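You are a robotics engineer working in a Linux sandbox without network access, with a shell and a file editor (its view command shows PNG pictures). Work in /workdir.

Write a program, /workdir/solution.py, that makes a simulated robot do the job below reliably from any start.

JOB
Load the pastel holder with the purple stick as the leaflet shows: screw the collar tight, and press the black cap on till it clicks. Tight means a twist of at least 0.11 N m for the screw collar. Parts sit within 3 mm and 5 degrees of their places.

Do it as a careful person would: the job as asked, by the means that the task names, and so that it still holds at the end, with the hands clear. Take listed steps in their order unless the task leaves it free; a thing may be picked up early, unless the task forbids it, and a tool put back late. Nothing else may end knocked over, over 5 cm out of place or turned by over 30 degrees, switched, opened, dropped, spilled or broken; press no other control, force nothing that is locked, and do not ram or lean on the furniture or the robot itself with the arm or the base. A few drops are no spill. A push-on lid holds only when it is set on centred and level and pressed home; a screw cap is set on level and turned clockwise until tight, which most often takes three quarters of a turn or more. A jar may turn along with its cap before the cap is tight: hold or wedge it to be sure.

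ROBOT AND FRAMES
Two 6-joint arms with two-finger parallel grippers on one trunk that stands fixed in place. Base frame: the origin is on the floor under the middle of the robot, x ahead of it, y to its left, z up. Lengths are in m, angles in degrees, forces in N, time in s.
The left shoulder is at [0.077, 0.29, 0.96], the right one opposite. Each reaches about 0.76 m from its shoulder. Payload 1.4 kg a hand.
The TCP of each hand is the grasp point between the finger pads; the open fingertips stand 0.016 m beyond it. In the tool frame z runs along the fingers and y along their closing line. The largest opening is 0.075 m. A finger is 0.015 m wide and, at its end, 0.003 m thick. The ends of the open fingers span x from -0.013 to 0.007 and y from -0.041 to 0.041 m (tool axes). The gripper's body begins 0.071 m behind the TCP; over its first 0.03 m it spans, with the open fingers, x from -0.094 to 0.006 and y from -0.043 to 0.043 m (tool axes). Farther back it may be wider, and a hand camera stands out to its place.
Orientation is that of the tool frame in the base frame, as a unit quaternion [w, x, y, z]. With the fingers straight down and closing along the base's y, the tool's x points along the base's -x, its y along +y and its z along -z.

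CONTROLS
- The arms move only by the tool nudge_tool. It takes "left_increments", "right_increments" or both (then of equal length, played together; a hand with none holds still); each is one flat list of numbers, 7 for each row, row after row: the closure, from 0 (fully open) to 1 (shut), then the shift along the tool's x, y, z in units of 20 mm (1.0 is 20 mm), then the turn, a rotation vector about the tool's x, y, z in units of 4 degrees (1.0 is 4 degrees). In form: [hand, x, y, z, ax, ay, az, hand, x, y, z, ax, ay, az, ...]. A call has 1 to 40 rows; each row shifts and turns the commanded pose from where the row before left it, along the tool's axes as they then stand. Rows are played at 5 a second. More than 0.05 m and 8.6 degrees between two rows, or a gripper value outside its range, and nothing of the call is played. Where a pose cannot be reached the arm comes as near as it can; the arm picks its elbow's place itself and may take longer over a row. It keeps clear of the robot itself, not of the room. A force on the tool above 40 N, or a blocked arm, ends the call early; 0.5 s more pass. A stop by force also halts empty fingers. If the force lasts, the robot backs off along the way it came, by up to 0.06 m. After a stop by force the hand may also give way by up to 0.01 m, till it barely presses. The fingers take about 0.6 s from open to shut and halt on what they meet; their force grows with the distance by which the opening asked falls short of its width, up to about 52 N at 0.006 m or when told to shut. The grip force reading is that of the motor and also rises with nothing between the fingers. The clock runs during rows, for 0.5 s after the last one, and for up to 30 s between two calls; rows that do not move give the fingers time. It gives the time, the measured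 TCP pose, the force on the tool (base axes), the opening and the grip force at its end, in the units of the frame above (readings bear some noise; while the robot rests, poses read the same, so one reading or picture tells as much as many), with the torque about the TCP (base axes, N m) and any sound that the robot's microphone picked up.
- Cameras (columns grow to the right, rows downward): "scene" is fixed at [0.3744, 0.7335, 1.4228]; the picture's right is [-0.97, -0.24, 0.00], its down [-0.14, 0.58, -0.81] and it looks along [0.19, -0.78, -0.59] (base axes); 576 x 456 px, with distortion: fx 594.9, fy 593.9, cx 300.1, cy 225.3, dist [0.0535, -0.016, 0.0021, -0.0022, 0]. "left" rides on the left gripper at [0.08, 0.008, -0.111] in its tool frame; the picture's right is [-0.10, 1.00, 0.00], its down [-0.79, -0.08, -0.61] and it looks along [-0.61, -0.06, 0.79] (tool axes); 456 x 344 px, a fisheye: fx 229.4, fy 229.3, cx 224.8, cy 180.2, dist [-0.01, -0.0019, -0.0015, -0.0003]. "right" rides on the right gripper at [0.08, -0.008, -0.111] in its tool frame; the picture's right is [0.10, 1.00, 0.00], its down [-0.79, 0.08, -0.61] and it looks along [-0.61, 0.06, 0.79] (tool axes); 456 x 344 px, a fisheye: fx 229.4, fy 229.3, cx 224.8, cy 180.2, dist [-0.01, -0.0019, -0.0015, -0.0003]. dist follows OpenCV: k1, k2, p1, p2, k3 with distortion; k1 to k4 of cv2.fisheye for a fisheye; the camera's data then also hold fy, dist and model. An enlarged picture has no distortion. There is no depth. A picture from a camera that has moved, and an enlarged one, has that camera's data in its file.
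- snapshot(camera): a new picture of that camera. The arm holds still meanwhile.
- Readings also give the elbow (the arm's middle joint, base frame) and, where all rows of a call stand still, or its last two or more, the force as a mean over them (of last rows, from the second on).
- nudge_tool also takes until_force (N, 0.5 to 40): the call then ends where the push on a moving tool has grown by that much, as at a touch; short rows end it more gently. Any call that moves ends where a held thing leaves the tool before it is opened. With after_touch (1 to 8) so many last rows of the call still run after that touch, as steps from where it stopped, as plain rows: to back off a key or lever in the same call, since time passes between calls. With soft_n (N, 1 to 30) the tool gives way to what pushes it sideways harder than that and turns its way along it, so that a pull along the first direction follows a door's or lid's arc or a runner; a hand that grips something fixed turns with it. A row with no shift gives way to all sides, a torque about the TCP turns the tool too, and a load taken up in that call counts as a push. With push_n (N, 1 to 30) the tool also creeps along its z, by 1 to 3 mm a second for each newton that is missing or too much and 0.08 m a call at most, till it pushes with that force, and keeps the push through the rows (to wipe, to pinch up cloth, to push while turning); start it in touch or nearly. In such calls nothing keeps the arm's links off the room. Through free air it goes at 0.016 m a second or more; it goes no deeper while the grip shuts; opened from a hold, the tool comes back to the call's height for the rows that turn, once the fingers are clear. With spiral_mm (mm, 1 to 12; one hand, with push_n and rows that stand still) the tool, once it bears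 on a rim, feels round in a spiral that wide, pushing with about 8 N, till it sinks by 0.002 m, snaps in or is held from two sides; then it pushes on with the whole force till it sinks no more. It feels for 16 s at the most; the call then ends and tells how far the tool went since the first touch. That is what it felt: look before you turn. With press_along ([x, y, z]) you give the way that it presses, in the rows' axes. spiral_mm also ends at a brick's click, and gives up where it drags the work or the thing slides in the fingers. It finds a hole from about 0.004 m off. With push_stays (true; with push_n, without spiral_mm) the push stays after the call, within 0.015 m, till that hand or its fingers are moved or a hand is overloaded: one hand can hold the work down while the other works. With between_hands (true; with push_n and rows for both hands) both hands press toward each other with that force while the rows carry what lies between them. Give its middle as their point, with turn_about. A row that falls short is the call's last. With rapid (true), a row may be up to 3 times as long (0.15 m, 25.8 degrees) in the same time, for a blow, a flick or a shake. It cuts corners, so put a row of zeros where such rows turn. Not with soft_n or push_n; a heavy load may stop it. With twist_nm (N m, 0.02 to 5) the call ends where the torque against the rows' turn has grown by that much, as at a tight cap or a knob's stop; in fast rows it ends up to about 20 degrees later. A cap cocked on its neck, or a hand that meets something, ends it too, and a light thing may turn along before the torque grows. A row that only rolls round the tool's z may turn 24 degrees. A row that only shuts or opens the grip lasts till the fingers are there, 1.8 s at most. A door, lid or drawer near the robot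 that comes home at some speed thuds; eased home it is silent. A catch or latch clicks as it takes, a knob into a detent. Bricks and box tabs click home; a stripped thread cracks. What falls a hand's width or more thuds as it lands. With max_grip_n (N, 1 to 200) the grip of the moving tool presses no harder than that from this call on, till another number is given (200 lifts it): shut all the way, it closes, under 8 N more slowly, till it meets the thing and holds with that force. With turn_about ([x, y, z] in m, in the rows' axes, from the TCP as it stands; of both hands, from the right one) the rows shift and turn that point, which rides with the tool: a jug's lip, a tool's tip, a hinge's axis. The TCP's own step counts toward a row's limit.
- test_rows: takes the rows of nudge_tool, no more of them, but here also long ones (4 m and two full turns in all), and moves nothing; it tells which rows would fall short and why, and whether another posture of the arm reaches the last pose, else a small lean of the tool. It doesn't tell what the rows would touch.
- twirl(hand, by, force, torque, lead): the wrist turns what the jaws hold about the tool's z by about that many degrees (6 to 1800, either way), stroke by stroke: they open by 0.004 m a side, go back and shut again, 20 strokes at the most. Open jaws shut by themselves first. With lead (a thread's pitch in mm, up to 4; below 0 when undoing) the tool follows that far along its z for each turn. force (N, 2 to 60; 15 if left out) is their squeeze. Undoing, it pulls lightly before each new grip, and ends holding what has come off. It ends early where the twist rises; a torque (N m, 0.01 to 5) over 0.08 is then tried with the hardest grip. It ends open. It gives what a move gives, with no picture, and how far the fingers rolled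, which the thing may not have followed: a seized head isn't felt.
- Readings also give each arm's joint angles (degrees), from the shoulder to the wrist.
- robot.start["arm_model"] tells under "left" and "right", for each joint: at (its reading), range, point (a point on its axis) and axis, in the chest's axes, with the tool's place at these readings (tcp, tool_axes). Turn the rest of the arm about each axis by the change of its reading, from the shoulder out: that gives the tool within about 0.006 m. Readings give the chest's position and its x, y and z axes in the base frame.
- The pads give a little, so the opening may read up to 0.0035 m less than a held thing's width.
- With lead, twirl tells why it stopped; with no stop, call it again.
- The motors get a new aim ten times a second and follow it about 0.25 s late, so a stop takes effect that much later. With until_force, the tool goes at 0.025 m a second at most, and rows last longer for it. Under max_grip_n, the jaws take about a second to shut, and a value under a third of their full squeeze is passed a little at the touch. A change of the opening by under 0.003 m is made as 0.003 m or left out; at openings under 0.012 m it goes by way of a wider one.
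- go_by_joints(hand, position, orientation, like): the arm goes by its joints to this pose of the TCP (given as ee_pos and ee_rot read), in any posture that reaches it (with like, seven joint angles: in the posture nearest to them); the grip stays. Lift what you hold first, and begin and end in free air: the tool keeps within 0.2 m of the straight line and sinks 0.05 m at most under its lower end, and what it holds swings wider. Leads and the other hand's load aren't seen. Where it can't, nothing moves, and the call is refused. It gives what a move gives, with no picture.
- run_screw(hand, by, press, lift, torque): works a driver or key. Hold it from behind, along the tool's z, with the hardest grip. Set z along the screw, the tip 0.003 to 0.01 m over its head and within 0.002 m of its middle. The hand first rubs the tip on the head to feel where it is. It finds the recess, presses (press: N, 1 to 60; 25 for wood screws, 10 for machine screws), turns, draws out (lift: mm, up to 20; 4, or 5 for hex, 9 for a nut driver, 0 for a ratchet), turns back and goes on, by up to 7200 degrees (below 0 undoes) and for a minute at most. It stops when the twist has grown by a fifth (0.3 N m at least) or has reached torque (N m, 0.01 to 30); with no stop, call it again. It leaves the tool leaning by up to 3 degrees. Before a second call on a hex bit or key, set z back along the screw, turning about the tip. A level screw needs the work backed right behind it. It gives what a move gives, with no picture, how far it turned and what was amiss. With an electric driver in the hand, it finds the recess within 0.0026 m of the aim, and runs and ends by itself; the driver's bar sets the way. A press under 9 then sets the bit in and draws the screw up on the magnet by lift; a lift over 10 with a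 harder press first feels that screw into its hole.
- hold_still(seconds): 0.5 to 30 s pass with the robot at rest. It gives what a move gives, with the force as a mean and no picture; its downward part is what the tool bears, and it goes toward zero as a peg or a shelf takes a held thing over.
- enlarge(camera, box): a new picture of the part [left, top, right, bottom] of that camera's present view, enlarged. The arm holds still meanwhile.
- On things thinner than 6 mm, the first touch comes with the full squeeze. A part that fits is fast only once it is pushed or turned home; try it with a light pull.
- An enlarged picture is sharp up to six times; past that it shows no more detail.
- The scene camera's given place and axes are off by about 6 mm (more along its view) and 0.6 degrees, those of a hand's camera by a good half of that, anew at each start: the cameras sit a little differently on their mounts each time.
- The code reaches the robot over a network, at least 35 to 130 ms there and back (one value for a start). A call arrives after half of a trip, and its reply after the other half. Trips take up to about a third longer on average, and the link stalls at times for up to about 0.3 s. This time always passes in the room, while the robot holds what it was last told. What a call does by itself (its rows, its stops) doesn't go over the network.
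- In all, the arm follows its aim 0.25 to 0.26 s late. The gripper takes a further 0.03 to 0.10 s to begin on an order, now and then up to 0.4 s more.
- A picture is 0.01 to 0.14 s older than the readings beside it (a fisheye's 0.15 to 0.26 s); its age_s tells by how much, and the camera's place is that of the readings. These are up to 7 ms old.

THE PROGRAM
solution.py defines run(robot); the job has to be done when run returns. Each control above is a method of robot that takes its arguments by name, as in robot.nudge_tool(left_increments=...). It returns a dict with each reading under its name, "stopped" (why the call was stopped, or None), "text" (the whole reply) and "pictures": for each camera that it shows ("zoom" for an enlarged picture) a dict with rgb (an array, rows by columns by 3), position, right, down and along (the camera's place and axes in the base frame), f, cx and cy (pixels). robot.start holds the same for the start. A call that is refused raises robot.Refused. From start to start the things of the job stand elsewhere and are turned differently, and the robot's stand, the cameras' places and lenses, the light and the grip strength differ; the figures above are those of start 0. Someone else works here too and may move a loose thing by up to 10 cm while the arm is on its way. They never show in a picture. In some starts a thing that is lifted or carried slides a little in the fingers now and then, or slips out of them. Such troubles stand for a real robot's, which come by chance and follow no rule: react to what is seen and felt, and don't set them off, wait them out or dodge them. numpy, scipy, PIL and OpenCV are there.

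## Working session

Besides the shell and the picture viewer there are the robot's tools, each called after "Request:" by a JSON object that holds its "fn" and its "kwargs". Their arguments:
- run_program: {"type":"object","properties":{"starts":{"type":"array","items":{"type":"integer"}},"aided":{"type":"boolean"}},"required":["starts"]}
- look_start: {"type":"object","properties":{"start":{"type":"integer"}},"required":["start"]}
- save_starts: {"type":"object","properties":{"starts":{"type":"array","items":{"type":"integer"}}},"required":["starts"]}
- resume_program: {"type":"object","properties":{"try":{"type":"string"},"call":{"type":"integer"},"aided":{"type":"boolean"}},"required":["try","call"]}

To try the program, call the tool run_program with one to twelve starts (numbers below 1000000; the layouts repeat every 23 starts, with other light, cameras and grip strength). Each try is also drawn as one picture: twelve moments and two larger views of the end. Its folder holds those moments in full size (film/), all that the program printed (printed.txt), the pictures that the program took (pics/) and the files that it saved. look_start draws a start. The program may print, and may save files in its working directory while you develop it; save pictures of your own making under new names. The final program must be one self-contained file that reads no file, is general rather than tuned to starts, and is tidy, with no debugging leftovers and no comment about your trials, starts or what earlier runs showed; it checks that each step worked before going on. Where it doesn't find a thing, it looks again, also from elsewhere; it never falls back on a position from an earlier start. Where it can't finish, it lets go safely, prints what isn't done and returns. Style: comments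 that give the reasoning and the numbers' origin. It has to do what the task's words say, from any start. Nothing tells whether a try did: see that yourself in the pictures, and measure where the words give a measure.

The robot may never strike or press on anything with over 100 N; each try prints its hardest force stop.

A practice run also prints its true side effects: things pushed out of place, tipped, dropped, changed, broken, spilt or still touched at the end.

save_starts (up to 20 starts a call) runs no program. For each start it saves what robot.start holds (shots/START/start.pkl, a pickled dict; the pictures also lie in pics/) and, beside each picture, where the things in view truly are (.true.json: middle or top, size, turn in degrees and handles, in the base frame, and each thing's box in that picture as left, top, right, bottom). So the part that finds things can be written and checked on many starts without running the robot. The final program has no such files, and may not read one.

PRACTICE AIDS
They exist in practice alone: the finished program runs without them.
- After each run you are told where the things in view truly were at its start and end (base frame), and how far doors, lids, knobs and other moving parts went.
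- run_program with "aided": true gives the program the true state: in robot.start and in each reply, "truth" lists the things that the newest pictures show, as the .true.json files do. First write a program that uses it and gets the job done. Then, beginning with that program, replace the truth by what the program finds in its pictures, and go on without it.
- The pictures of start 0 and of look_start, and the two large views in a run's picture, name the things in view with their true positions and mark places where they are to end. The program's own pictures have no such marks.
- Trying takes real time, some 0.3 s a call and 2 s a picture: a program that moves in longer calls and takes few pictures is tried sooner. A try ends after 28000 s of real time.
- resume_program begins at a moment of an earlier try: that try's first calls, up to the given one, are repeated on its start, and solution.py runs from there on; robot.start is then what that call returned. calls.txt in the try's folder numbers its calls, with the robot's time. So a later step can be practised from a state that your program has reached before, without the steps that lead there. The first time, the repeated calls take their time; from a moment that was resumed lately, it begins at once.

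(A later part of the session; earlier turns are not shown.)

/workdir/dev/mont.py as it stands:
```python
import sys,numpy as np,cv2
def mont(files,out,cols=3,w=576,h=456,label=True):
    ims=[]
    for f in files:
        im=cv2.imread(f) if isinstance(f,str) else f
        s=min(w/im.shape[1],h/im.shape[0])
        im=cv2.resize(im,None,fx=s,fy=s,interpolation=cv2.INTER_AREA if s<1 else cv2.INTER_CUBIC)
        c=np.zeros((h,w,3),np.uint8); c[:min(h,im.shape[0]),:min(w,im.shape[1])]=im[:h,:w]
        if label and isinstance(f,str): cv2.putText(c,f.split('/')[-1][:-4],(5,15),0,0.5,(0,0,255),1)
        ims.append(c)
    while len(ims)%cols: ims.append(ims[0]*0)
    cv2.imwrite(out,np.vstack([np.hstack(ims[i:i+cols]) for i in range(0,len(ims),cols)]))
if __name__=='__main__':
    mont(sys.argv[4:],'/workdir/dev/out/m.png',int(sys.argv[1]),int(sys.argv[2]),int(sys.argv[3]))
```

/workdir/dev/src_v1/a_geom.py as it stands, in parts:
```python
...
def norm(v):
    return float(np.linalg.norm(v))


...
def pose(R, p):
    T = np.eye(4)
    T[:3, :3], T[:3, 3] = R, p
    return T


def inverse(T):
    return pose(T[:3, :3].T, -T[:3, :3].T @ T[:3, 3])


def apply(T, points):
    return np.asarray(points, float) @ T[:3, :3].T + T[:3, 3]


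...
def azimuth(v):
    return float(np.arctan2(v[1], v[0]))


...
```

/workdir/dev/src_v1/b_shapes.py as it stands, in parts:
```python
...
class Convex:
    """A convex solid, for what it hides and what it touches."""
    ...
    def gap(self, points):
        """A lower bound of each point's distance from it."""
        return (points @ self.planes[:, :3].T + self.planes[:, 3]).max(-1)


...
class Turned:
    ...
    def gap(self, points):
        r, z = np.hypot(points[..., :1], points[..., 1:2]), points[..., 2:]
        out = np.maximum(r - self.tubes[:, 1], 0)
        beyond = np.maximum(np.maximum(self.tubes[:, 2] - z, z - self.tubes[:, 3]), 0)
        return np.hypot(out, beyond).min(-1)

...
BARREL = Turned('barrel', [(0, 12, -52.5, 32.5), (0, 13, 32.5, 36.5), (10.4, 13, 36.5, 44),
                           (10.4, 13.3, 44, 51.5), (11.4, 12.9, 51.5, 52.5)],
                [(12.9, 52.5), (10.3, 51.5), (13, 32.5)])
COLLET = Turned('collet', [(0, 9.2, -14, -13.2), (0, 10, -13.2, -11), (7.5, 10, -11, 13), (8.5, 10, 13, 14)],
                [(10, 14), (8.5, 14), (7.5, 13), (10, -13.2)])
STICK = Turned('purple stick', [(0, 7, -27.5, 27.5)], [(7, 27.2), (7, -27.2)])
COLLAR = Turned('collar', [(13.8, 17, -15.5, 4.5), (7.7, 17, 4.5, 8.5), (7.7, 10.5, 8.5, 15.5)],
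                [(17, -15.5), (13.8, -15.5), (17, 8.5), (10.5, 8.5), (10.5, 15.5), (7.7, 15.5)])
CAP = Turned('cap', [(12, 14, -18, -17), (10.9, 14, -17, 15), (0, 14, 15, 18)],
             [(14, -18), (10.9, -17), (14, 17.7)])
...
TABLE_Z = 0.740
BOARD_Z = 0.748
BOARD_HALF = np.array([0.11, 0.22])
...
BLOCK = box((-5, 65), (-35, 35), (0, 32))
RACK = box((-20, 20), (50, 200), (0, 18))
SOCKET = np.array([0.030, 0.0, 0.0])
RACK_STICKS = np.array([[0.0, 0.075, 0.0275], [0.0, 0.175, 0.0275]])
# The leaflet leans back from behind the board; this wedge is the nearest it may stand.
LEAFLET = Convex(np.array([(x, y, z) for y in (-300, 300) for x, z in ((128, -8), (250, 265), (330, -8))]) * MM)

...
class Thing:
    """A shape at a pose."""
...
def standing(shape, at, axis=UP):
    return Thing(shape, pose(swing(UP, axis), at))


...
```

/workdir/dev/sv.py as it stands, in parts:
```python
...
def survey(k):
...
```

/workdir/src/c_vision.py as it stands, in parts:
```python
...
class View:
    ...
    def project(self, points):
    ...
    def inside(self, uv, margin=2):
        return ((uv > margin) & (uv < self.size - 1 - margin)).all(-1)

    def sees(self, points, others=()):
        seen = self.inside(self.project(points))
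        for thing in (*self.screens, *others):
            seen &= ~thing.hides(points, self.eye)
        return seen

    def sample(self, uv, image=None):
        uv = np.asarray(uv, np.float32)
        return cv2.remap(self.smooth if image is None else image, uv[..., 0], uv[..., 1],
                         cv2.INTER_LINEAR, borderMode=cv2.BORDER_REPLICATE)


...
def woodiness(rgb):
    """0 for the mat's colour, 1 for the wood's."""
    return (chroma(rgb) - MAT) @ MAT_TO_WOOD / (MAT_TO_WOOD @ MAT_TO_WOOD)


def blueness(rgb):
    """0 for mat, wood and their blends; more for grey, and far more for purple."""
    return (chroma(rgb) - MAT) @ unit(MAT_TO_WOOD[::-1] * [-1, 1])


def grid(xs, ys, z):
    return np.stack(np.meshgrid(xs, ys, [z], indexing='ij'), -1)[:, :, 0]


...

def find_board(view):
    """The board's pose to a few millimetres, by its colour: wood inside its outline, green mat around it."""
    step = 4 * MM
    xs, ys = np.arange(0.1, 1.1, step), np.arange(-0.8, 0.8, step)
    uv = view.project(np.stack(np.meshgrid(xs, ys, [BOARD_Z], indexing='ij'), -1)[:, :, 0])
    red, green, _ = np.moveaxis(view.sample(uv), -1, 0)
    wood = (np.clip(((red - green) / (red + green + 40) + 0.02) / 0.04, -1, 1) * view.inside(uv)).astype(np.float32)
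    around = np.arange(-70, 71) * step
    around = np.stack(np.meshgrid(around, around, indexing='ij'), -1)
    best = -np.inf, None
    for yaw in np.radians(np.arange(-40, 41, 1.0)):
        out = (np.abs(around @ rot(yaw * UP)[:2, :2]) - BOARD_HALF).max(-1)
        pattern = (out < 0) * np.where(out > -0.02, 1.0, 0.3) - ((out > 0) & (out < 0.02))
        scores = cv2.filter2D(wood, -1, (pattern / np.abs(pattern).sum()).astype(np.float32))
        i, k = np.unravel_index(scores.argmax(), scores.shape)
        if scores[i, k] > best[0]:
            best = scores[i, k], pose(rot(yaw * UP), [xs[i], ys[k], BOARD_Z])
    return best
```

View /workdir/dev/out/m.png

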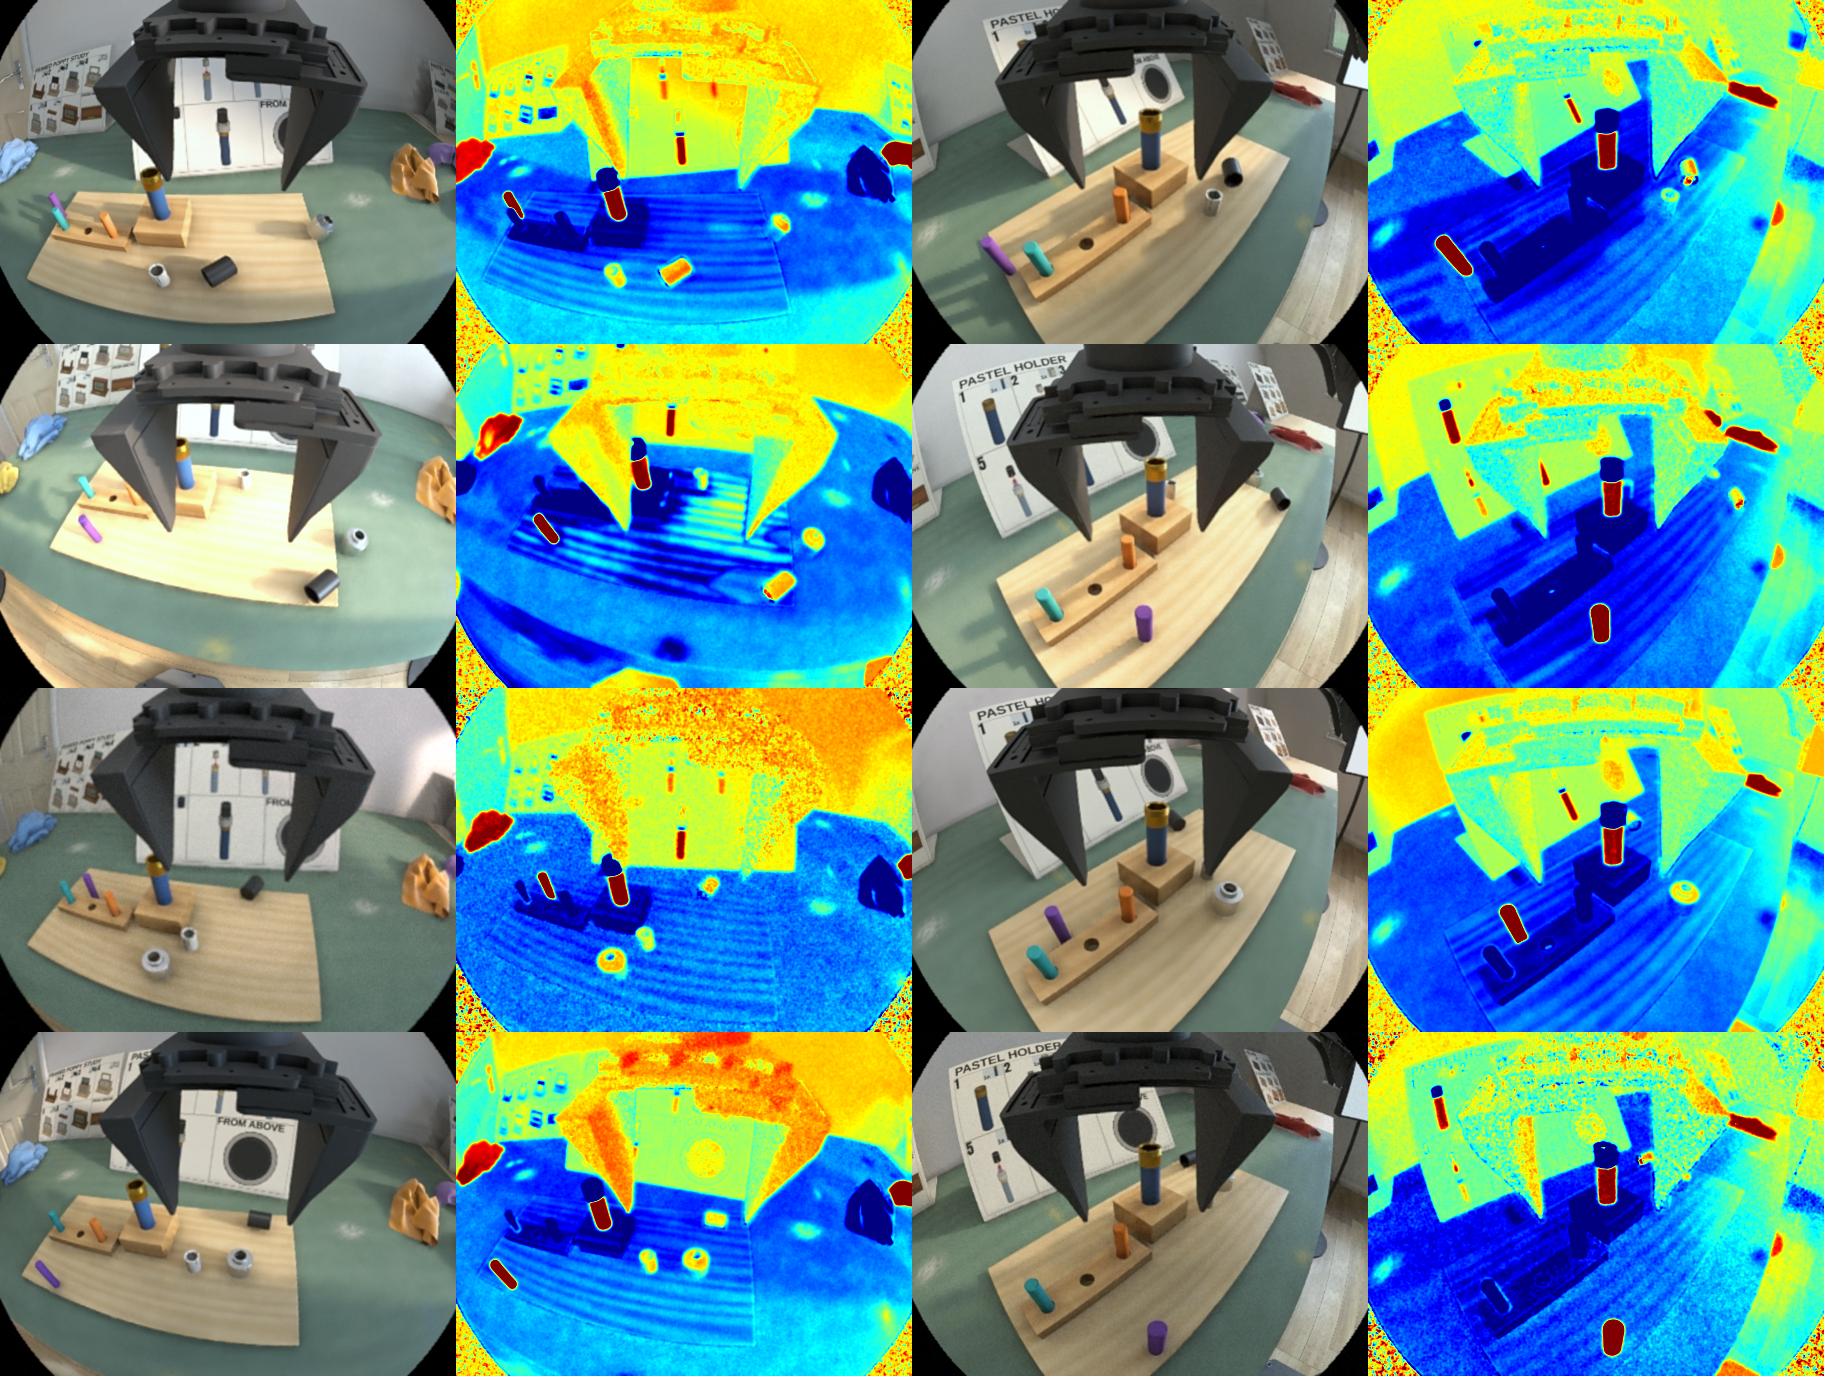

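```bash
cd /workdir; python - <<'E'
p='src/c_vision.py'; s=open(p).read()
i=s.index('def find_board(view):')
s=s[:i].rstrip()+'\n'
open(p,'w').write(s)
open('src/c_vision2.py','w').write('''# ---------------------------------------------------------------- finding things

CELL = 3 * MM
TABLE_X, TABLE_Y = np.arange(0.15, 0.95, CELL), np.arange(-0.65, 0.65, CELL)


def lay_pattern(plan, pattern, height):
    """Lays the pattern (a function of x and y about its middle) over a plan of the table.

    Returns the best score (1 at most) and the pattern's pose.
    """
    around = grid(*[np.arange(-0.27, 0.27 + CELL / 2, CELL)] * 2, 0)
    best = -np.inf, None
    for yaw in np.radians(np.arange(-30, 31, 1.0)):
        weights = pattern(*np.moveaxis(around @ rot(yaw * UP), -1, 0)[:2])
        scores = cv2.filter2D(np.float32(plan), -1, np.float32(weights / np.abs(weights).sum()))
        i, k = np.unravel_index(scores.argmax(), scores.shape)
        if scores[i, k] > best[0]:
            best = scores[i, k], pose(rot(yaw * UP), [TABLE_X[i], TABLE_Y[k], height])
    return best


def find_board(view):
    """The board, by its colour: wood inside its outline, mat around it."""
    def pattern(x, y):
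        out = np.maximum(np.abs(x) - BOARD_HALF[0], np.abs(y) - BOARD_HALF[1])
        return (out < 0) * np.where(out > -0.02, 1.0, 0.3) - ((out > 0) & (out < 0.02))

    uv = view.project(grid(TABLE_X, TABLE_Y, BOARD_Z))
    return lay_pattern(np.clip(4 * woodiness(view.sample(uv)) - 1.6, -1, 1) * view.inside(uv), pattern, BOARD_Z)


def plan_of(view, height, image, things, where):
    """The image's values at that height over the table's cells, and which of these the view shows."""
    points = grid(TABLE_X, TABLE_Y, height)
    seen = where.copy()
    seen[where] = view.sees(points[where], things)
    return view.sample(view.project(points), np.float32(image)), seen


def find_leaflet(views, board, things):
    """The leaflet, by its foot: mat before that line, paper behind it."""
    def pattern(x, y):
        return np.sign(x) * (np.abs(x) < 0.015) * (np.abs(y) < 0.21)

    local = apply(inverse(board), grid(TABLE_X, TABLE_Y, TABLE_Z))
    behind = (local[..., 0] > 0.09) & (local[..., 0] < 0.3) & (np.abs(local[..., 1]) < 0.4)
    plans = [plan_of(view, TABLE_Z, np.clip(blueness(view.smooth) / 0.06 - 1, -1, 1), things, behind) for view in views]
    paper = sum(values * seen for values, seen in plans) / (sum(seen for _, seen in plans) + 0.3)
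    return lay_pattern(paper, pattern, TABLE_Z)


def likeness(shape, rgb):
    """How much each colour is that of the part, from 0 to 1."""
    blue = blueness(rgb)
    if shape is STICK:
        return np.clip((blue - 0.3) / 0.2, 0, 1) * (woodiness(rgb) > -0.4)
    grey = np.clip(blue / 0.15, 0, 1) * (blue < 0.4)
    dark = np.clip((100 - rgb.mean(-1)) / 40, 0, 1)
    return dark * (0.5 + 0.5 * grey) if shape is CAP else grey * (1 - 0.5 * dark)


def blobs(views, shape, things, where):
    """Places, the likeliest first, where the views agree on a spot of the part's colour."""
    height = BOARD_Z + 0.009
    total, count = 0.0, 0.0
    for view in views:
        values, seen = plan_of(view, height, likeness(shape, view.smooth), things, where)

        def mean(width):
            share = cv2.GaussianBlur(np.float32(seen), (0, 0), width / CELL)
            return cv2.GaussianBlur(values * seen, (0, 0), width / CELL) / (share + 0.01), share

        (spot, share), (ground, _) = mean(0.005), mean(0.03)
        weight = share * seen / np.linalg.norm(grid(TABLE_X, TABLE_Y, height) - view.eye, axis=-1) * 0.3
        total, count = total + weight * (spot - ground), count + weight
    scores = np.float32(total / (count + 1.0))
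    peaks = np.argwhere((scores == cv2.dilate(scores, np.ones((13, 13)))) & (scores > 0.08))
    return sorted(((scores[i, k], np.array([TABLE_X[i], TABLE_Y[k], height])) for i, k in peaks), key=lambda b: -b[0])
''')
p='src/b_shapes.py'; s=open(p).read()
s=s.replace('''# The leaflet leans back from behind the board; this wedge is the nearest it may stand.
LEAFLET = Convex(np.array([(x, y, z) for y in (-300, 300) for x, z in ((128, -8), (250, 265), (330, -8))]) * MM)''','''# The leaflet leans back from its foot; it is made 40 mm wider here, as its ends are found less well.
LEAFLET = Convex(np.array([(x, y, z) for y in (-230, 230) for x, z in ((0, 0), (120, 265), (195, 0))]) * MM)''')
open(p,'w').write(s)
E
cat > dev/t26.py <<'E'
from sv import *
def fixtures(b): return [Thing(s,b) for s in (BLOCK,RACK)]+[standing(STICK,p) for p in apply(b,RACK_STICKS)]+[standing(BARREL,apply(b,SOCKET+BARREL.half*UP))]
for k in map(int,sys.argv[1:]) if sys.argv[1:] else range(23):
    b,w,z,at,tr=survey(k); t=time.time(); th=fixtures(b); V=list(w.values())
    sc,L=find_leaflet(V,b,th); off=at[BARREL]-tr['holder barrel']['centre']
    s='%2d L %.2f'%(k,sc)
    u=tr.get('holder leaflet')
    if u: s+=' %s yaw %.0f/%.0f'%(apply(inverse(L),u['centre']+off)[:2]*1e3,azimuth(L[:3,0])/DEG,u['yaw']+90)
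    P=grid(TABLE_X,TABLE_Y,BOARD_Z+.009); loc=apply(inverse(b),P); leaf=Thing(LEAFLET,L)
    where=(np.abs(loc[...,1])<.36)&(loc[...,0]>-.2)&(apply(inverse(L),P)[...,0]<-.008)
    for x in th: where&=x.gap(P)>.004
    t1=time.time()
    for shape in (STICK,CAP,COLLET):
        B=blobs(V,shape,th,where); s+=' |'
        for sc,p in B[:5]:
            d={q:norm((p-at[q])[:2]) for q in at}; q=min(d,key=d.get)
            s+=' %s%2.0f'%('%s(%.0f)'%({STICK:'S',CAP:'C',COLLET:'e',COLLAR:'A',BARREL:'b'}[q],d[q]*1e3) if d[q]<.025 else 'x',sc*100)
    print(s,'%.1f %.1fs'%(t1-t,time.time()-t1),flush=True)
E
cd dev; python t26.py
```

```text
 0 L 0.62 [92.5 -2.6] yaw -9/-8 | S(1)49 x 9 | C(10)58 S(4)23 x21 x19 x19 | C(17)49 A(18)45 e(5)36 x35 x33 0.7 1.7s
 1 L 0.69 [95.1  0.7] yaw 2/3 | S(1)46 x14 | C(10)49 S(4)19 e(11)19 x18 x17 | A(3)53 x39 x36 x35 x33 0.7 1.9s
 2 L 0.66 [93.7  1.8] yaw 10/10 | S(0)58 x 8 | C(7)48 x19 x19 x18 x17 | A(10)53 x38 x35 x33 x31 0.7 2.1s
 3 L 0.62 [92.1  6.5] yaw -9/-8 | S(1)58 x14 x 9 | C(5)53 x24 x21 x18 S(25)16 | A(9)56 e(4)44 x37 C(16)34 x34 0.7 2.0s
 4 L 0.57 [92.5 -4.6] yaw -4/-3 | S(3)55 | C(8)48 A(14)27 x22 x21 x20 | e(6)35 x35 x34 x32 x31 0.7 1.9s
 5 L 0.69 [93.1  4.4] yaw 1/1 | S(1)46 x23 x 9 | C(2)60 S(3)24 x17 x16 x15 | A(15)53 x37 x34 x33 C(10)33 0.7 1.9s
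 6 L 0.70 [ 92.5 -12.8] yaw -2/-2 | S(2)57 | C(6)57 x30 x28 x22 x21 | A(11)51 x41 x39 e(4)36 x35 0.7 2.0s
 7 L 0.68 [94.2 -2.2] yaw 5/5 | S(2)50 x22 | C(12)46 x20 x18 x17 x16 | A(8)52 C(9)41 x33 x32 x32 0.7 1.9s
 8 L 0.72 [94.   6.8] yaw 5/5 | S(0)54 x15 | C(9)51 x38 x21 x19 x18 | A(3)53 C(11)43 x39 x39 x36 0.7 1.7s
 9 L 0.69 [94.5  4.9] yaw 13/14 | S(1)54 | C(12)55 x20 x20 x20 S(2)19 | e(5)56 A(9)52 x36 x36 C(16)35 0.7 1.8s
10 L 0.65 [93.5  1.4] yaw -7/-7 | S(1)57 | C(18)44 x23 x20 e(11)17 x17 | A(4)58 x36 x35 x33 x33 0.7 1.8s
11 L 0.67 [93.   0.2] yaw -2/-2 | S(0)51 x10 x 8 | C(7)55 S(3)22 x21 x20 x20 | A(16)50 x40 x36 x32 x31 0.6 2.1s
12 L 0.62 [91.2  2. ] yaw -5/-4 | S(1)56 | C(1)59 x21 x21 x20 S(3)20 | A(12)49 x37 x36 x36 x35 0.7 2.0s
13 L 0.74 [94.9  8.2] yaw 16/16 | S(1)47 x23 x11 | C(6)50 x26 S(3)25 x20 e(14)17 | A(21)46 x37 x35 x35 x35 0.7 2.1s
14 L 0.67 [92.7 10.2] yaw 3/3 | S(1)49 | C(9)39 S(1)19 e(14)18 x18 x16 | x46 x42 A(16)41 e(5)39 x38 0.7 1.9s
15 L 0.60 [97.   3.7] yaw -1/-1 | S(3)56 | C(14)48 A(12)18 x17 x16 x15 | A(9)54 C(17)45 x36 x33 x33 0.7 1.9s
16 L 0.58 [91.7  4.3] yaw -14/-14 | S(2)45 x10 | C(19)43 x27 S(3)26 x22 x21 | A(13)41 x33 x32 x30 x29 0.7 2.0s
17 L 0.74 [94.1  3.4] yaw 1/2 | S(1)41 x19 x10 | C(5)55 x34 S(1)19 x19 x18 | A(12)47 x40 x39 e(4)39 x39 0.7 1.8s
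18 L 0.69 [93.1  7.4] yaw 1/1 | S(2)54 | C(10)55 x36 x34 e(5)24 x22 | A(11)46 x35 x31 x30 x30 0.7 1.9s
19 L 0.73 [93.2  9.1] yaw 8/8 | S(0)45 x14 x11 | C(14)58 x20 x20 x17 x17 | A(5)59 C(15)48 x38 x36 x34 0.7 2.0s
20 L 0.66 [93.   8.1] yaw 8/8 | S(4)51 | C(10)57 x23 x22 S(9)22 x19 | A(9)46 e(3)39 x32 C(6)31 x30 0.7 1.9s
21 L 0.73 [94.  -2.6] yaw -7/-7 | S(2)63 x 9 | C(10)50 x33 x22 x20 x18 | A(12)50 x41 x38 e(5)36 x36 0.7 1.8s
22 L 0.66 [93.6  2.9] yaw 5/5 | S(4)43 | C(15)51 x35 S(3)24 x21 x20 | A(4)58 x41 x41 e(4)37 x31 0.7 1.8s
```

```bash
cd /workdir; cat > dev/t27.py <<'E'
from sv import *
from mont import mont
def fixtures(b): return [Thing(s,b) for s in (BLOCK,RACK)]+[standing(STICK,p) for p in apply(b,RACK_STICKS)]+[standing(BARREL,apply(b,SOCKET+BARREL.half*UP))]
ims=[]
for k in (4,14,15,16,19,2,0,12):
    b,w,z,at,tr=survey(k); th=fixtures(b); V=list(w.values())
    P=grid(TABLE_X,TABLE_Y,BOARD_Z+.009); loc=apply(inverse(b),P)
    where=(np.abs(loc[...,1])<.39)&(loc[...,0]>-.25)&(loc[...,0]<.22)
    tot=cnt=0
    for v in V:
        val,seen=plan_of(v,BOARD_Z+.009,likeness(COLLET,v.smooth),th,where); wt=seen*.3/np.linalg.norm(P-v.eye,axis=-1); tot=tot+val*wt; cnt=cnt+wt
    im=cv2.applyColorMap((255*tot/(cnt+.5)).astype(np.uint8),cv2.COLORMAP_JET)
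    for s in (COLLET,COLLAR,CAP): cv2.circle(im,(int((at[s][1]-TABLE_Y[0])/CELL),int((at[s][0]-TABLE_X[0])/CELL)),9,(255,255,255),1)
    i,j=np.nonzero(where); ims.append(im[i.min():i.max(),j.min():j.max()][::-1,::-1])
mont(ims,'out/m.png',3,620,380)
E
cd dev; python t27.py
```

```text
(no output)
```

View /workdir/dev/out/m.png

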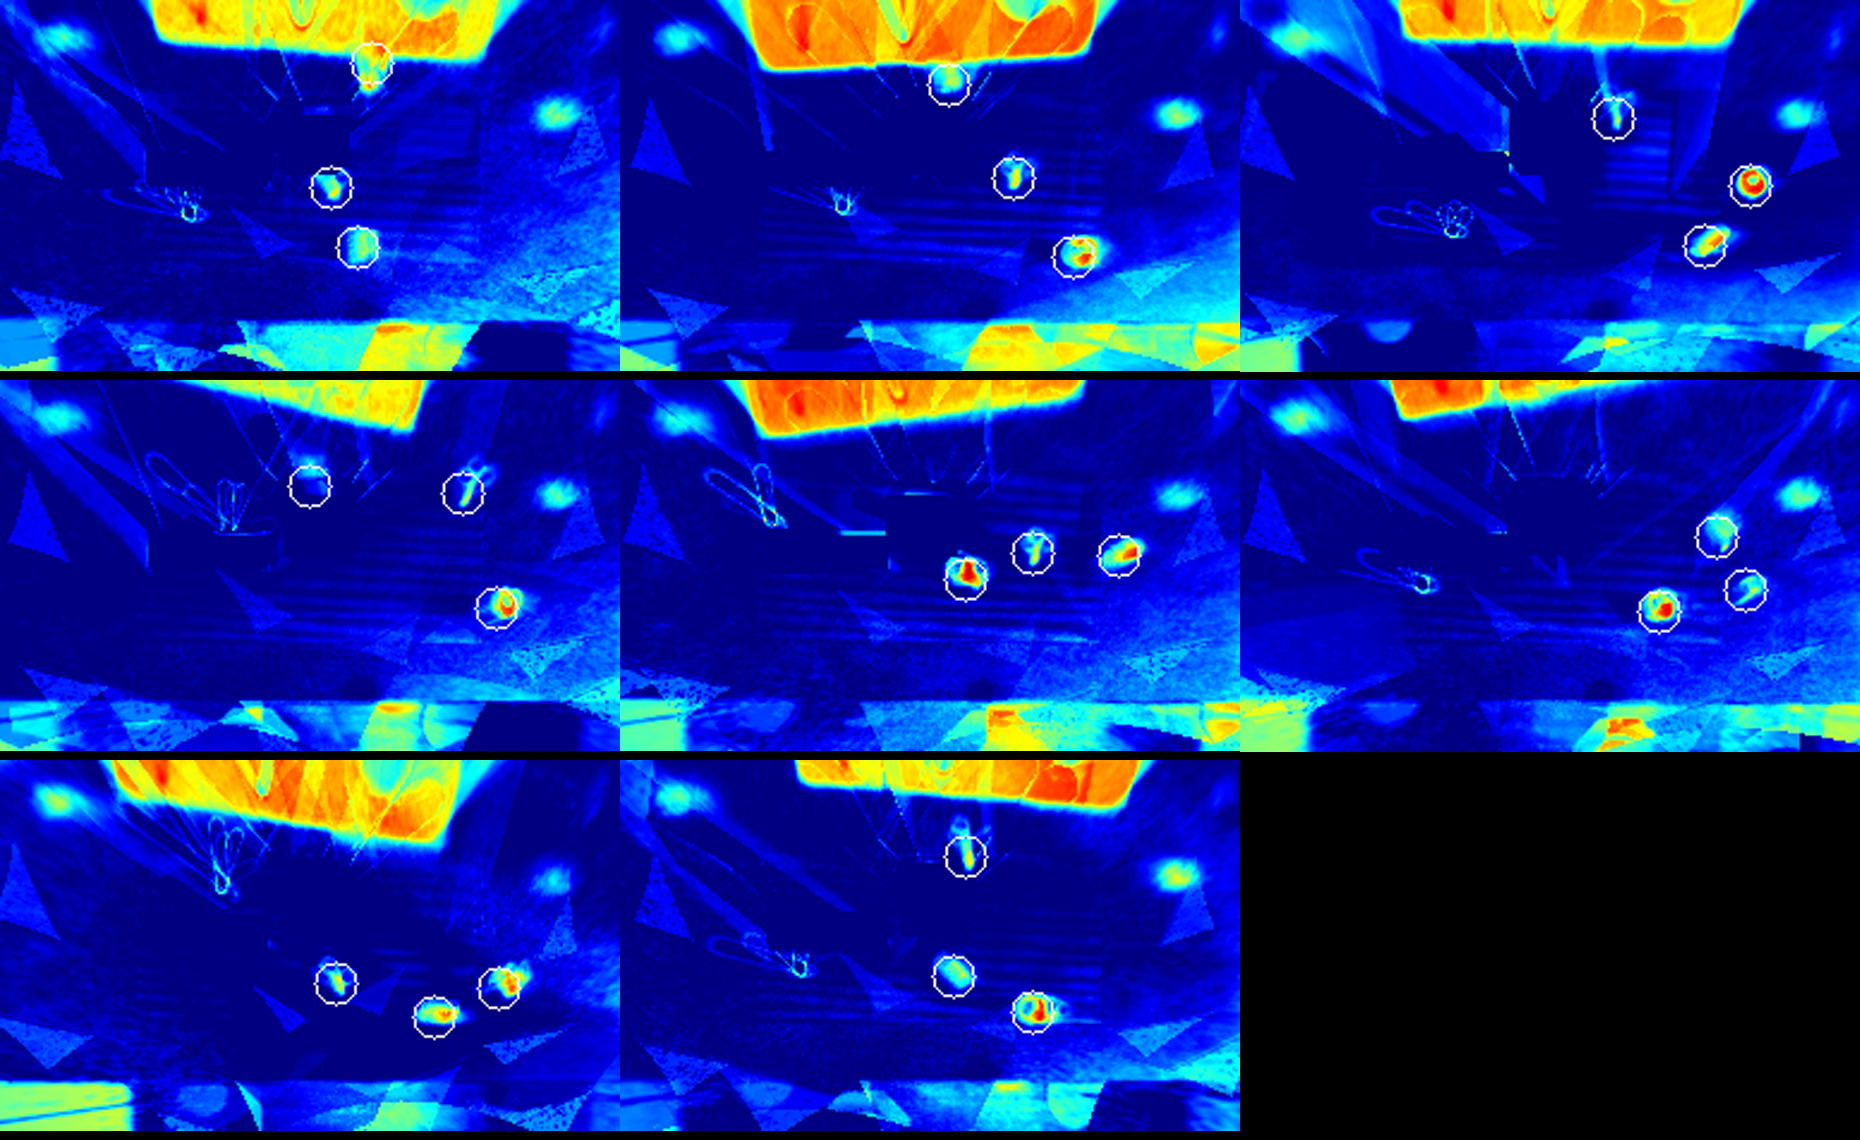

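```bash
cd /workdir; python - <<'E'
p='src/c_vision2.py'; s=open(p).read()
i=s.index('def plan_of(')
s=s[:i]+'''def plan_of(views, measure, height, things, where):
    """The mean of a measure of the pictures over the table's cells, at that height; near views count more."""
    points = grid(TABLE_X, TABLE_Y, height)[where]
    total, count = np.zeros(where.shape), np.full(where.shape, 0.4)
    for view in views:
        weight = view.sees(points, things) * 0.3 / np.linalg.norm(points - view.eye, axis=1)
        values = view.sample(view.project(grid(TABLE_X, TABLE_Y, height)), np.float32(measure(view.smooth)))
        total[where] += weight * values[where]
        count[where] += weight
    return total / count


def find_border(views, board, things, measure, near, far):
    """A line 0.42 m long, between these distances behind the board's middle, across which the measure rises."""
    local = apply(inverse(board), grid(TABLE_X, TABLE_Y, TABLE_Z))
    where = (local[..., 0] > near) & (local[..., 0] < far) & (np.abs(local[..., 1]) < 0.35)
    plan = plan_of(views, lambda rgb: np.clip(measure(rgb), -1, 1), TABLE_Z, things, where)
    return lay_pattern(plan, lambda x, y: np.sign(x) * (np.abs(x) < 0.015) * (np.abs(y) < 0.21), TABLE_Z)


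def paper(rgb):
    return blueness(rgb) / 0.06 - 1


def mat(rgb):
    return np.minimum((0.3 - woodiness(rgb)) / 0.15, (0.13 - blueness(rgb)) / 0.04)


def likeness(shape, rgb):
    """How much each pixel looks like the part, from 0 to 1."""
    blue, light = blueness(rgb), rgb.mean(-1)
    if shape is STICK:
        return np.clip((blue - 0.3) / 0.2, 0, 1) * (woodiness(rgb) > -0.4)
    grey = np.clip(blue / 0.15, 0, 1) * (blue < 0.4)
    if shape is CAP:
        return np.clip((100 - light) / 40, 0, 1) * (0.5 + 0.5 * grey)
    # Metal has sharp lights and dark holes, unlike the smudges on the mat.
    contrast = cv2.morphologyEx(light, cv2.MORPH_GRADIENT, np.ones((9, 9))) / 100
    return grey * np.clip(contrast, 0.3, 1)


def blobs(views, shape, things, where):
    """Places, the likeliest first, where the views agree on a spot that looks like the part."""
    height = BOARD_Z + 0.012
    plan = np.float32(plan_of(views, lambda rgb: likeness(shape, rgb), height, things, where))
    scores = cv2.GaussianBlur(plan, (0, 0), 0.005 / CELL) - cv2.GaussianBlur(plan, (0, 0), 0.03 / CELL)
    peaks = np.argwhere((scores == cv2.dilate(scores, np.ones((15, 15)))) & (scores > 0.08))
    return sorted(((scores[i, k], np.array([TABLE_X[i], TABLE_Y[k], height])) for i, k in peaks), key=lambda b: -b[0])
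'''
open(p,'w').write(s)
p='dev/t26.py'; s=open(p).read()
s=s.replace("sc,L=find_leaflet(V,b,th);","sc,L=find_border(V,b,th,paper,.09,.3); se,E=find_border(V,b,th,mat,-.3,-.115);")
s=s.replace("s='%2d L %.2f'%(k,sc)","s='%2d E %.2f %.0f %.0f L %.2f'%(k,se,apply(inverse(b),E[:3,3])[0]*1e3,azimuth(E[:3,0])/DEG,sc)")
s=s.replace("(loc[...,0]>-.2)","(apply(inverse(E),P)[...,0]>.005)").replace("    if u: s+=","    if 0: s+=")
open(p,'w').write(s)
E
cd dev; python t26.py
```

```text
 0 E 0.59 -193 1 L 0.58 | S(1)56 x13 x 8 | C(10)64 x29 S(4)25 x24 x23 | A(14)55 C(20)40 x39 x39 x38 1.4 1.8s
 1 E 0.76 -187 0 L 0.64 | S(4)49 x18 | C(7)58 S(7)24 e(10)24 x23 x22 | A(3)59 x47 x44 x44 x43 1.2 1.8s
 2 E 0.74 -188 0 L 0.60 | S(0)69 | C(4)59 x29 x28 x26 x19 | A(7)55 x46 x44 x44 e(7)40 1.4 2.1s
 3 E 0.70 -188 0 L 0.60 | S(1)66 x14 | C(4)63 x27 x27 x26 x24 | A(14)53 x43 e(7)43 x42 x41 1.3 1.9s
 4 E 0.74 -188 0 L 0.54 | S(3)65 x 8 | C(6)57 A(16)30 x27 x26 x25 | x41 C(16)40 x39 x38 x37 1.2 1.7s
 5 E 0.77 -187 0 L 0.64 | S(1)58 x27 x11 | C(1)68 S(3)28 x26 x25 x20 | A(14)55 x45 x43 x42 x41 1.2 1.7s
 6 E 0.63 -192 -1 L 0.65 | S(2)68 x 8 | C(4)66 x36 x33 x27 x24 | A(9)51 x50 x49 x47 x45 1.2 1.8s
 7 E 0.76 -189 0 L 0.64 | S(1)60 x27 | C(12)48 x28 x25 x20 A(24)20 | A(11)58 C(12)46 x43 x43 x43 1.2 1.7s
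 8 E 0.66 -186 0 L 0.68 | S(0)62 x18 | C(4)61 x37 x36 x29 x22 | A(2)60 x45 x43 C(9)42 x41 1.2 1.6s
 9 E 0.72 -189 0 L 0.64 | S(1)62 | C(14)62 x35 x30 x27 A(24)24 | A(6)63 e(9)56 x46 x46 C(17)45 1.2 1.6s
10 E 0.75 -188 0 L 0.60 | S(1)66 | C(18)60 x28 x24 x22 x22 | A(6)50 x45 x40 x36 x36 1.2 1.7s
11 E 0.75 -187 0 L 0.61 | S(0)59 x10 x 9 | C(5)64 x32 x27 S(3)24 x20 | A(20)56 x46 x44 x43 x43 1.3 2.1s
12 E 0.70 -187 0 L 0.58 | S(1)65 x 8 | C(1)68 x37 x34 x27 x27 | A(9)61 x42 x42 x41 x40 1.3 1.8s
13 E 0.73 -190 0 L 0.67 | S(1)57 x30 x15 | C(5)60 S(3)30 x25 x23 x23 | x49 A(23)45 x44 x44 x41 1.2 1.8s
14 E 0.74 -188 0 L 0.63 | S(1)58 | C(8)55 x27 x27 x25 S(1)24 | A(14)57 x52 x49 x46 x45 1.2 1.6s
15 E 0.74 -188 0 L 0.56 | S(1)64 x 9 | C(14)58 x27 x26 A(12)23 x21 | A(8)63 C(4)61 x47 x41 x40 1.2 1.7s
16 E 0.75 -187 0 L 0.55 | S(2)53 x12 | C(16)59 x31 S(3)31 x27 x27 | A(14)57 C(14)35 x33 x33 x33 1.2 1.8s
17 E 0.76 -187 0 L 0.69 | S(1)51 x11 | C(3)65 x37 x25 S(4)25 x24 | A(12)57 x47 x47 x44 x43 1.2 1.6s
18 E 0.67 -189 0 L 0.64 | S(2)64 | C(8)64 x32 x28 e(6)28 x27 | A(13)54 C(18)39 x39 x38 e(9)37 1.3 1.8s
19 E 0.73 -187 0 L 0.67 | S(0)56 x13 | C(17)66 x32 x26 S(3)19 x17 | A(5)66 C(9)60 x47 x46 x44 1.3 1.8s
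20 E 0.63 -187 -1 L 0.59 | S(4)61 x 8 | C(11)64 x39 x32 x31 S(9)29 | A(9)49 e(6)44 x43 x41 x37 1.2 1.7s
21 E 0.66 -186 0 L 0.69 | S(2)67 x10 | C(13)56 x36 x26 x21 x19 | A(15)56 x41 x41 x41 x40 1.3 1.6s
22 E 0.70 -189 0 L 0.64 | S(4)55 x10 | C(11)62 x39 S(5)27 x26 x26 | A(1)57 x48 x41 x40 x40 1.2 1.8s
```

```bash
cd /workdir; python - <<'E'
p='src/c_vision2.py'; s=open(p).read()
i=s.index('def plan_of('); j=s.index('def paper(')
s=s[:i]+'''def plan_of(views, measure, height, things, region):
    """The mean of a measure of the pictures over the table's cells, at that height; near views count more.

    Only sight lines that pass the height and meet the table within the region count.
    """
    cells = grid(TABLE_X, TABLE_Y, height)
    where = region(cells)
    points = cells[where]
    total, count = np.zeros(where.shape), np.full(where.shape, 0.4)
    for view in views:
        rays = points - view.eye
        seen = view.sees(points, things) & region(points + rays * (TABLE_Z - height) / rays[:, 2:])
        weight = seen * 0.3 / np.linalg.norm(rays, axis=1)
        total[where] += weight * view.sample(view.project(cells), np.float32(measure(view.smooth)))[where]
        count[where] += weight
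    return total / count


def find_border(views, board, things, measure, near, far):
    """A line 0.42 m long, between these distances behind the board's middle, across which the measure rises."""
    def region(points):
        x, y, _ = np.moveaxis(apply(inverse(board), points), -1, 0)
        return (x > near) & (x < far) & (np.abs(y) < 0.35)

    plan = plan_of(views, lambda rgb: np.clip(measure(rgb), -1, 1), TABLE_Z, things, region)
    return lay_pattern(plan, lambda x, y: np.sign(x) * (np.abs(x) < 0.015) * (np.abs(y) < 0.21), TABLE_Z)


'''+s[j:]
s=s.replace("def blobs(views, shape, things, where):","def blobs(views, shape, things, region):").replace("height, things, where))","height, things, region))")
open(p,'w').write(s)
p='dev/t26.py'; s=open(p).read()
i=s.index("    where=("); j=s.index("    t1=time")
s=s[:i]+"    where=lambda P:(np.abs(apply(inverse(b),P)[...,1])<.36)&(apply(inverse(E),P)[...,0]>.005)&(apply(inverse(L),P)[...,0]<-.004)\n"+s[j:]
s=s.replace("else 'x',sc*100)","else 'x'+('[%.0f,%.0f]'%tuple(apply(inverse(b),p)[:2]*100) if shape is COLLET else ''),sc*100)").replace("for sc,p in B[:5]:","for sc,p in B[:5 if shape is COLLET else 2]:")
open(p,'w').write(s)
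E
cd dev; python t26.py | cut -c25-
```

```text
| S(1)56 x12 | C(10)64 x32 | A(14)55 C(20)40 e(7)31 x[3,34]17 x[-12,32]16 1.2 1.9s
| S(4)49 x18 | C(7)58 x35 | A(3)59 C(13)40 e(6)35 x[7,-32]18 x[13,-34]18 1.1 1.9s
| S(0)67 | C(4)59 x34 | A(7)55 e(7)40 C(13)37 x[7,-34]20 x[6,34]20 1.3 2.1s
| S(1)66 x14 | C(4)63 x34 | A(14)53 e(7)43 C(16)38 x[6,-34]23 x[-16,32]17 1.2 2.1s
| S(3)64 | C(6)57 x33 | C(16)40 A(10)39 x[11,-7]39 e(6)37 x[16,30]18 1.2 1.9s
| S(1)58 x27 | C(1)68 x32 | A(14)55 C(13)40 e(2)36 x[7,-33]23 S(13)17 1.3 1.9s
 | S(2)67 x 8 | C(4)66 x36 | A(9)51 C(16)40 e(4)39 x[-18,-17]25 x[-18,33]23 1.2 2.1s
| S(1)60 x27 | C(12)48 x32 | A(11)58 C(12)46 e(5)31 x[6,-34]17 x[-12,-32]16 1.3 1.9s
| S(0)62 x18 | C(4)61 x55 | A(2)60 C(9)42 e(4)40 x[7,-33]25 x[-15,32]25 1.2 1.8s
| S(1)62 | C(14)62 x48 | A(6)63 e(9)56 C(17)46 x[-17,-32]31 x[7,-33]23 1.2 1.9s
| S(1)66 | C(13)60 x34 | A(6)50 e(14)36 C(12)30 x[7,34]13 x[-16,32]13 1.2 1.8s
| S(0)59 x10 | C(5)64 x35 | A(20)56 C(16)38 e(6)37 x[7,-34]22 S(15)19 1.3 2.3s
| S(1)65 x 8 | C(1)68 x55 | A(9)61 C(12)37 x[-17,-32]34 x[7,-33]32 e(6)30 1.3 2.1s
| S(1)57 x30 | C(5)60 x35 | A(23)45 C(8)39 e(8)34 x[7,-33]28 S(12)16 1.2 2.2s
| S(1)57 | C(8)56 x32 | A(14)57 C(15)46 e(9)41 x[6,-33]22 x[-12,-32]15 1.3 1.9s
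| S(1)64 x 9 | C(14)58 x32 | A(8)63 C(4)61 e(17)30 x[7,-33]23 x[15,27]20 1.3 2.0s
| S(2)53 x12 | C(16)58 x33 | A(14)58 C(14)36 e(21)29 x[7,-33]22 x[-12,-32]18 1.4 2.4s
| S(1)51 x11 | C(3)65 x55 | A(12)57 e(7)40 C(17)39 x[-16,32]30 x[7,-33]24 1.5 2.0s
| S(2)64 | C(10)64 x45 | A(13)54 C(18)38 e(9)37 x[6,-33]25 x[-18,22]24 1.3 2.1s
| S(0)56 x13 | C(17)66 x46 | A(5)66 C(9)60 e(10)39 x[-16,31]21 S(13)19 1.3 2.2s
 | S(4)61 x 8 | C(11)64 x54 | A(9)49 e(6)44 C(16)37 x[-18,-32]34 x[-16,32]22 1.3 2.0s
| S(2)69 x 9 | C(13)56 x50 | A(15)56 e(9)39 C(15)34 x[7,-33]25 x[-17,-15]18 1.3 2.1s
| S(4)55 x10 | C(11)62 x39 | A(1)57 e(7)39 C(14)29 x[6,-33]20 x[-15,32]17 1.5 2.1s
```

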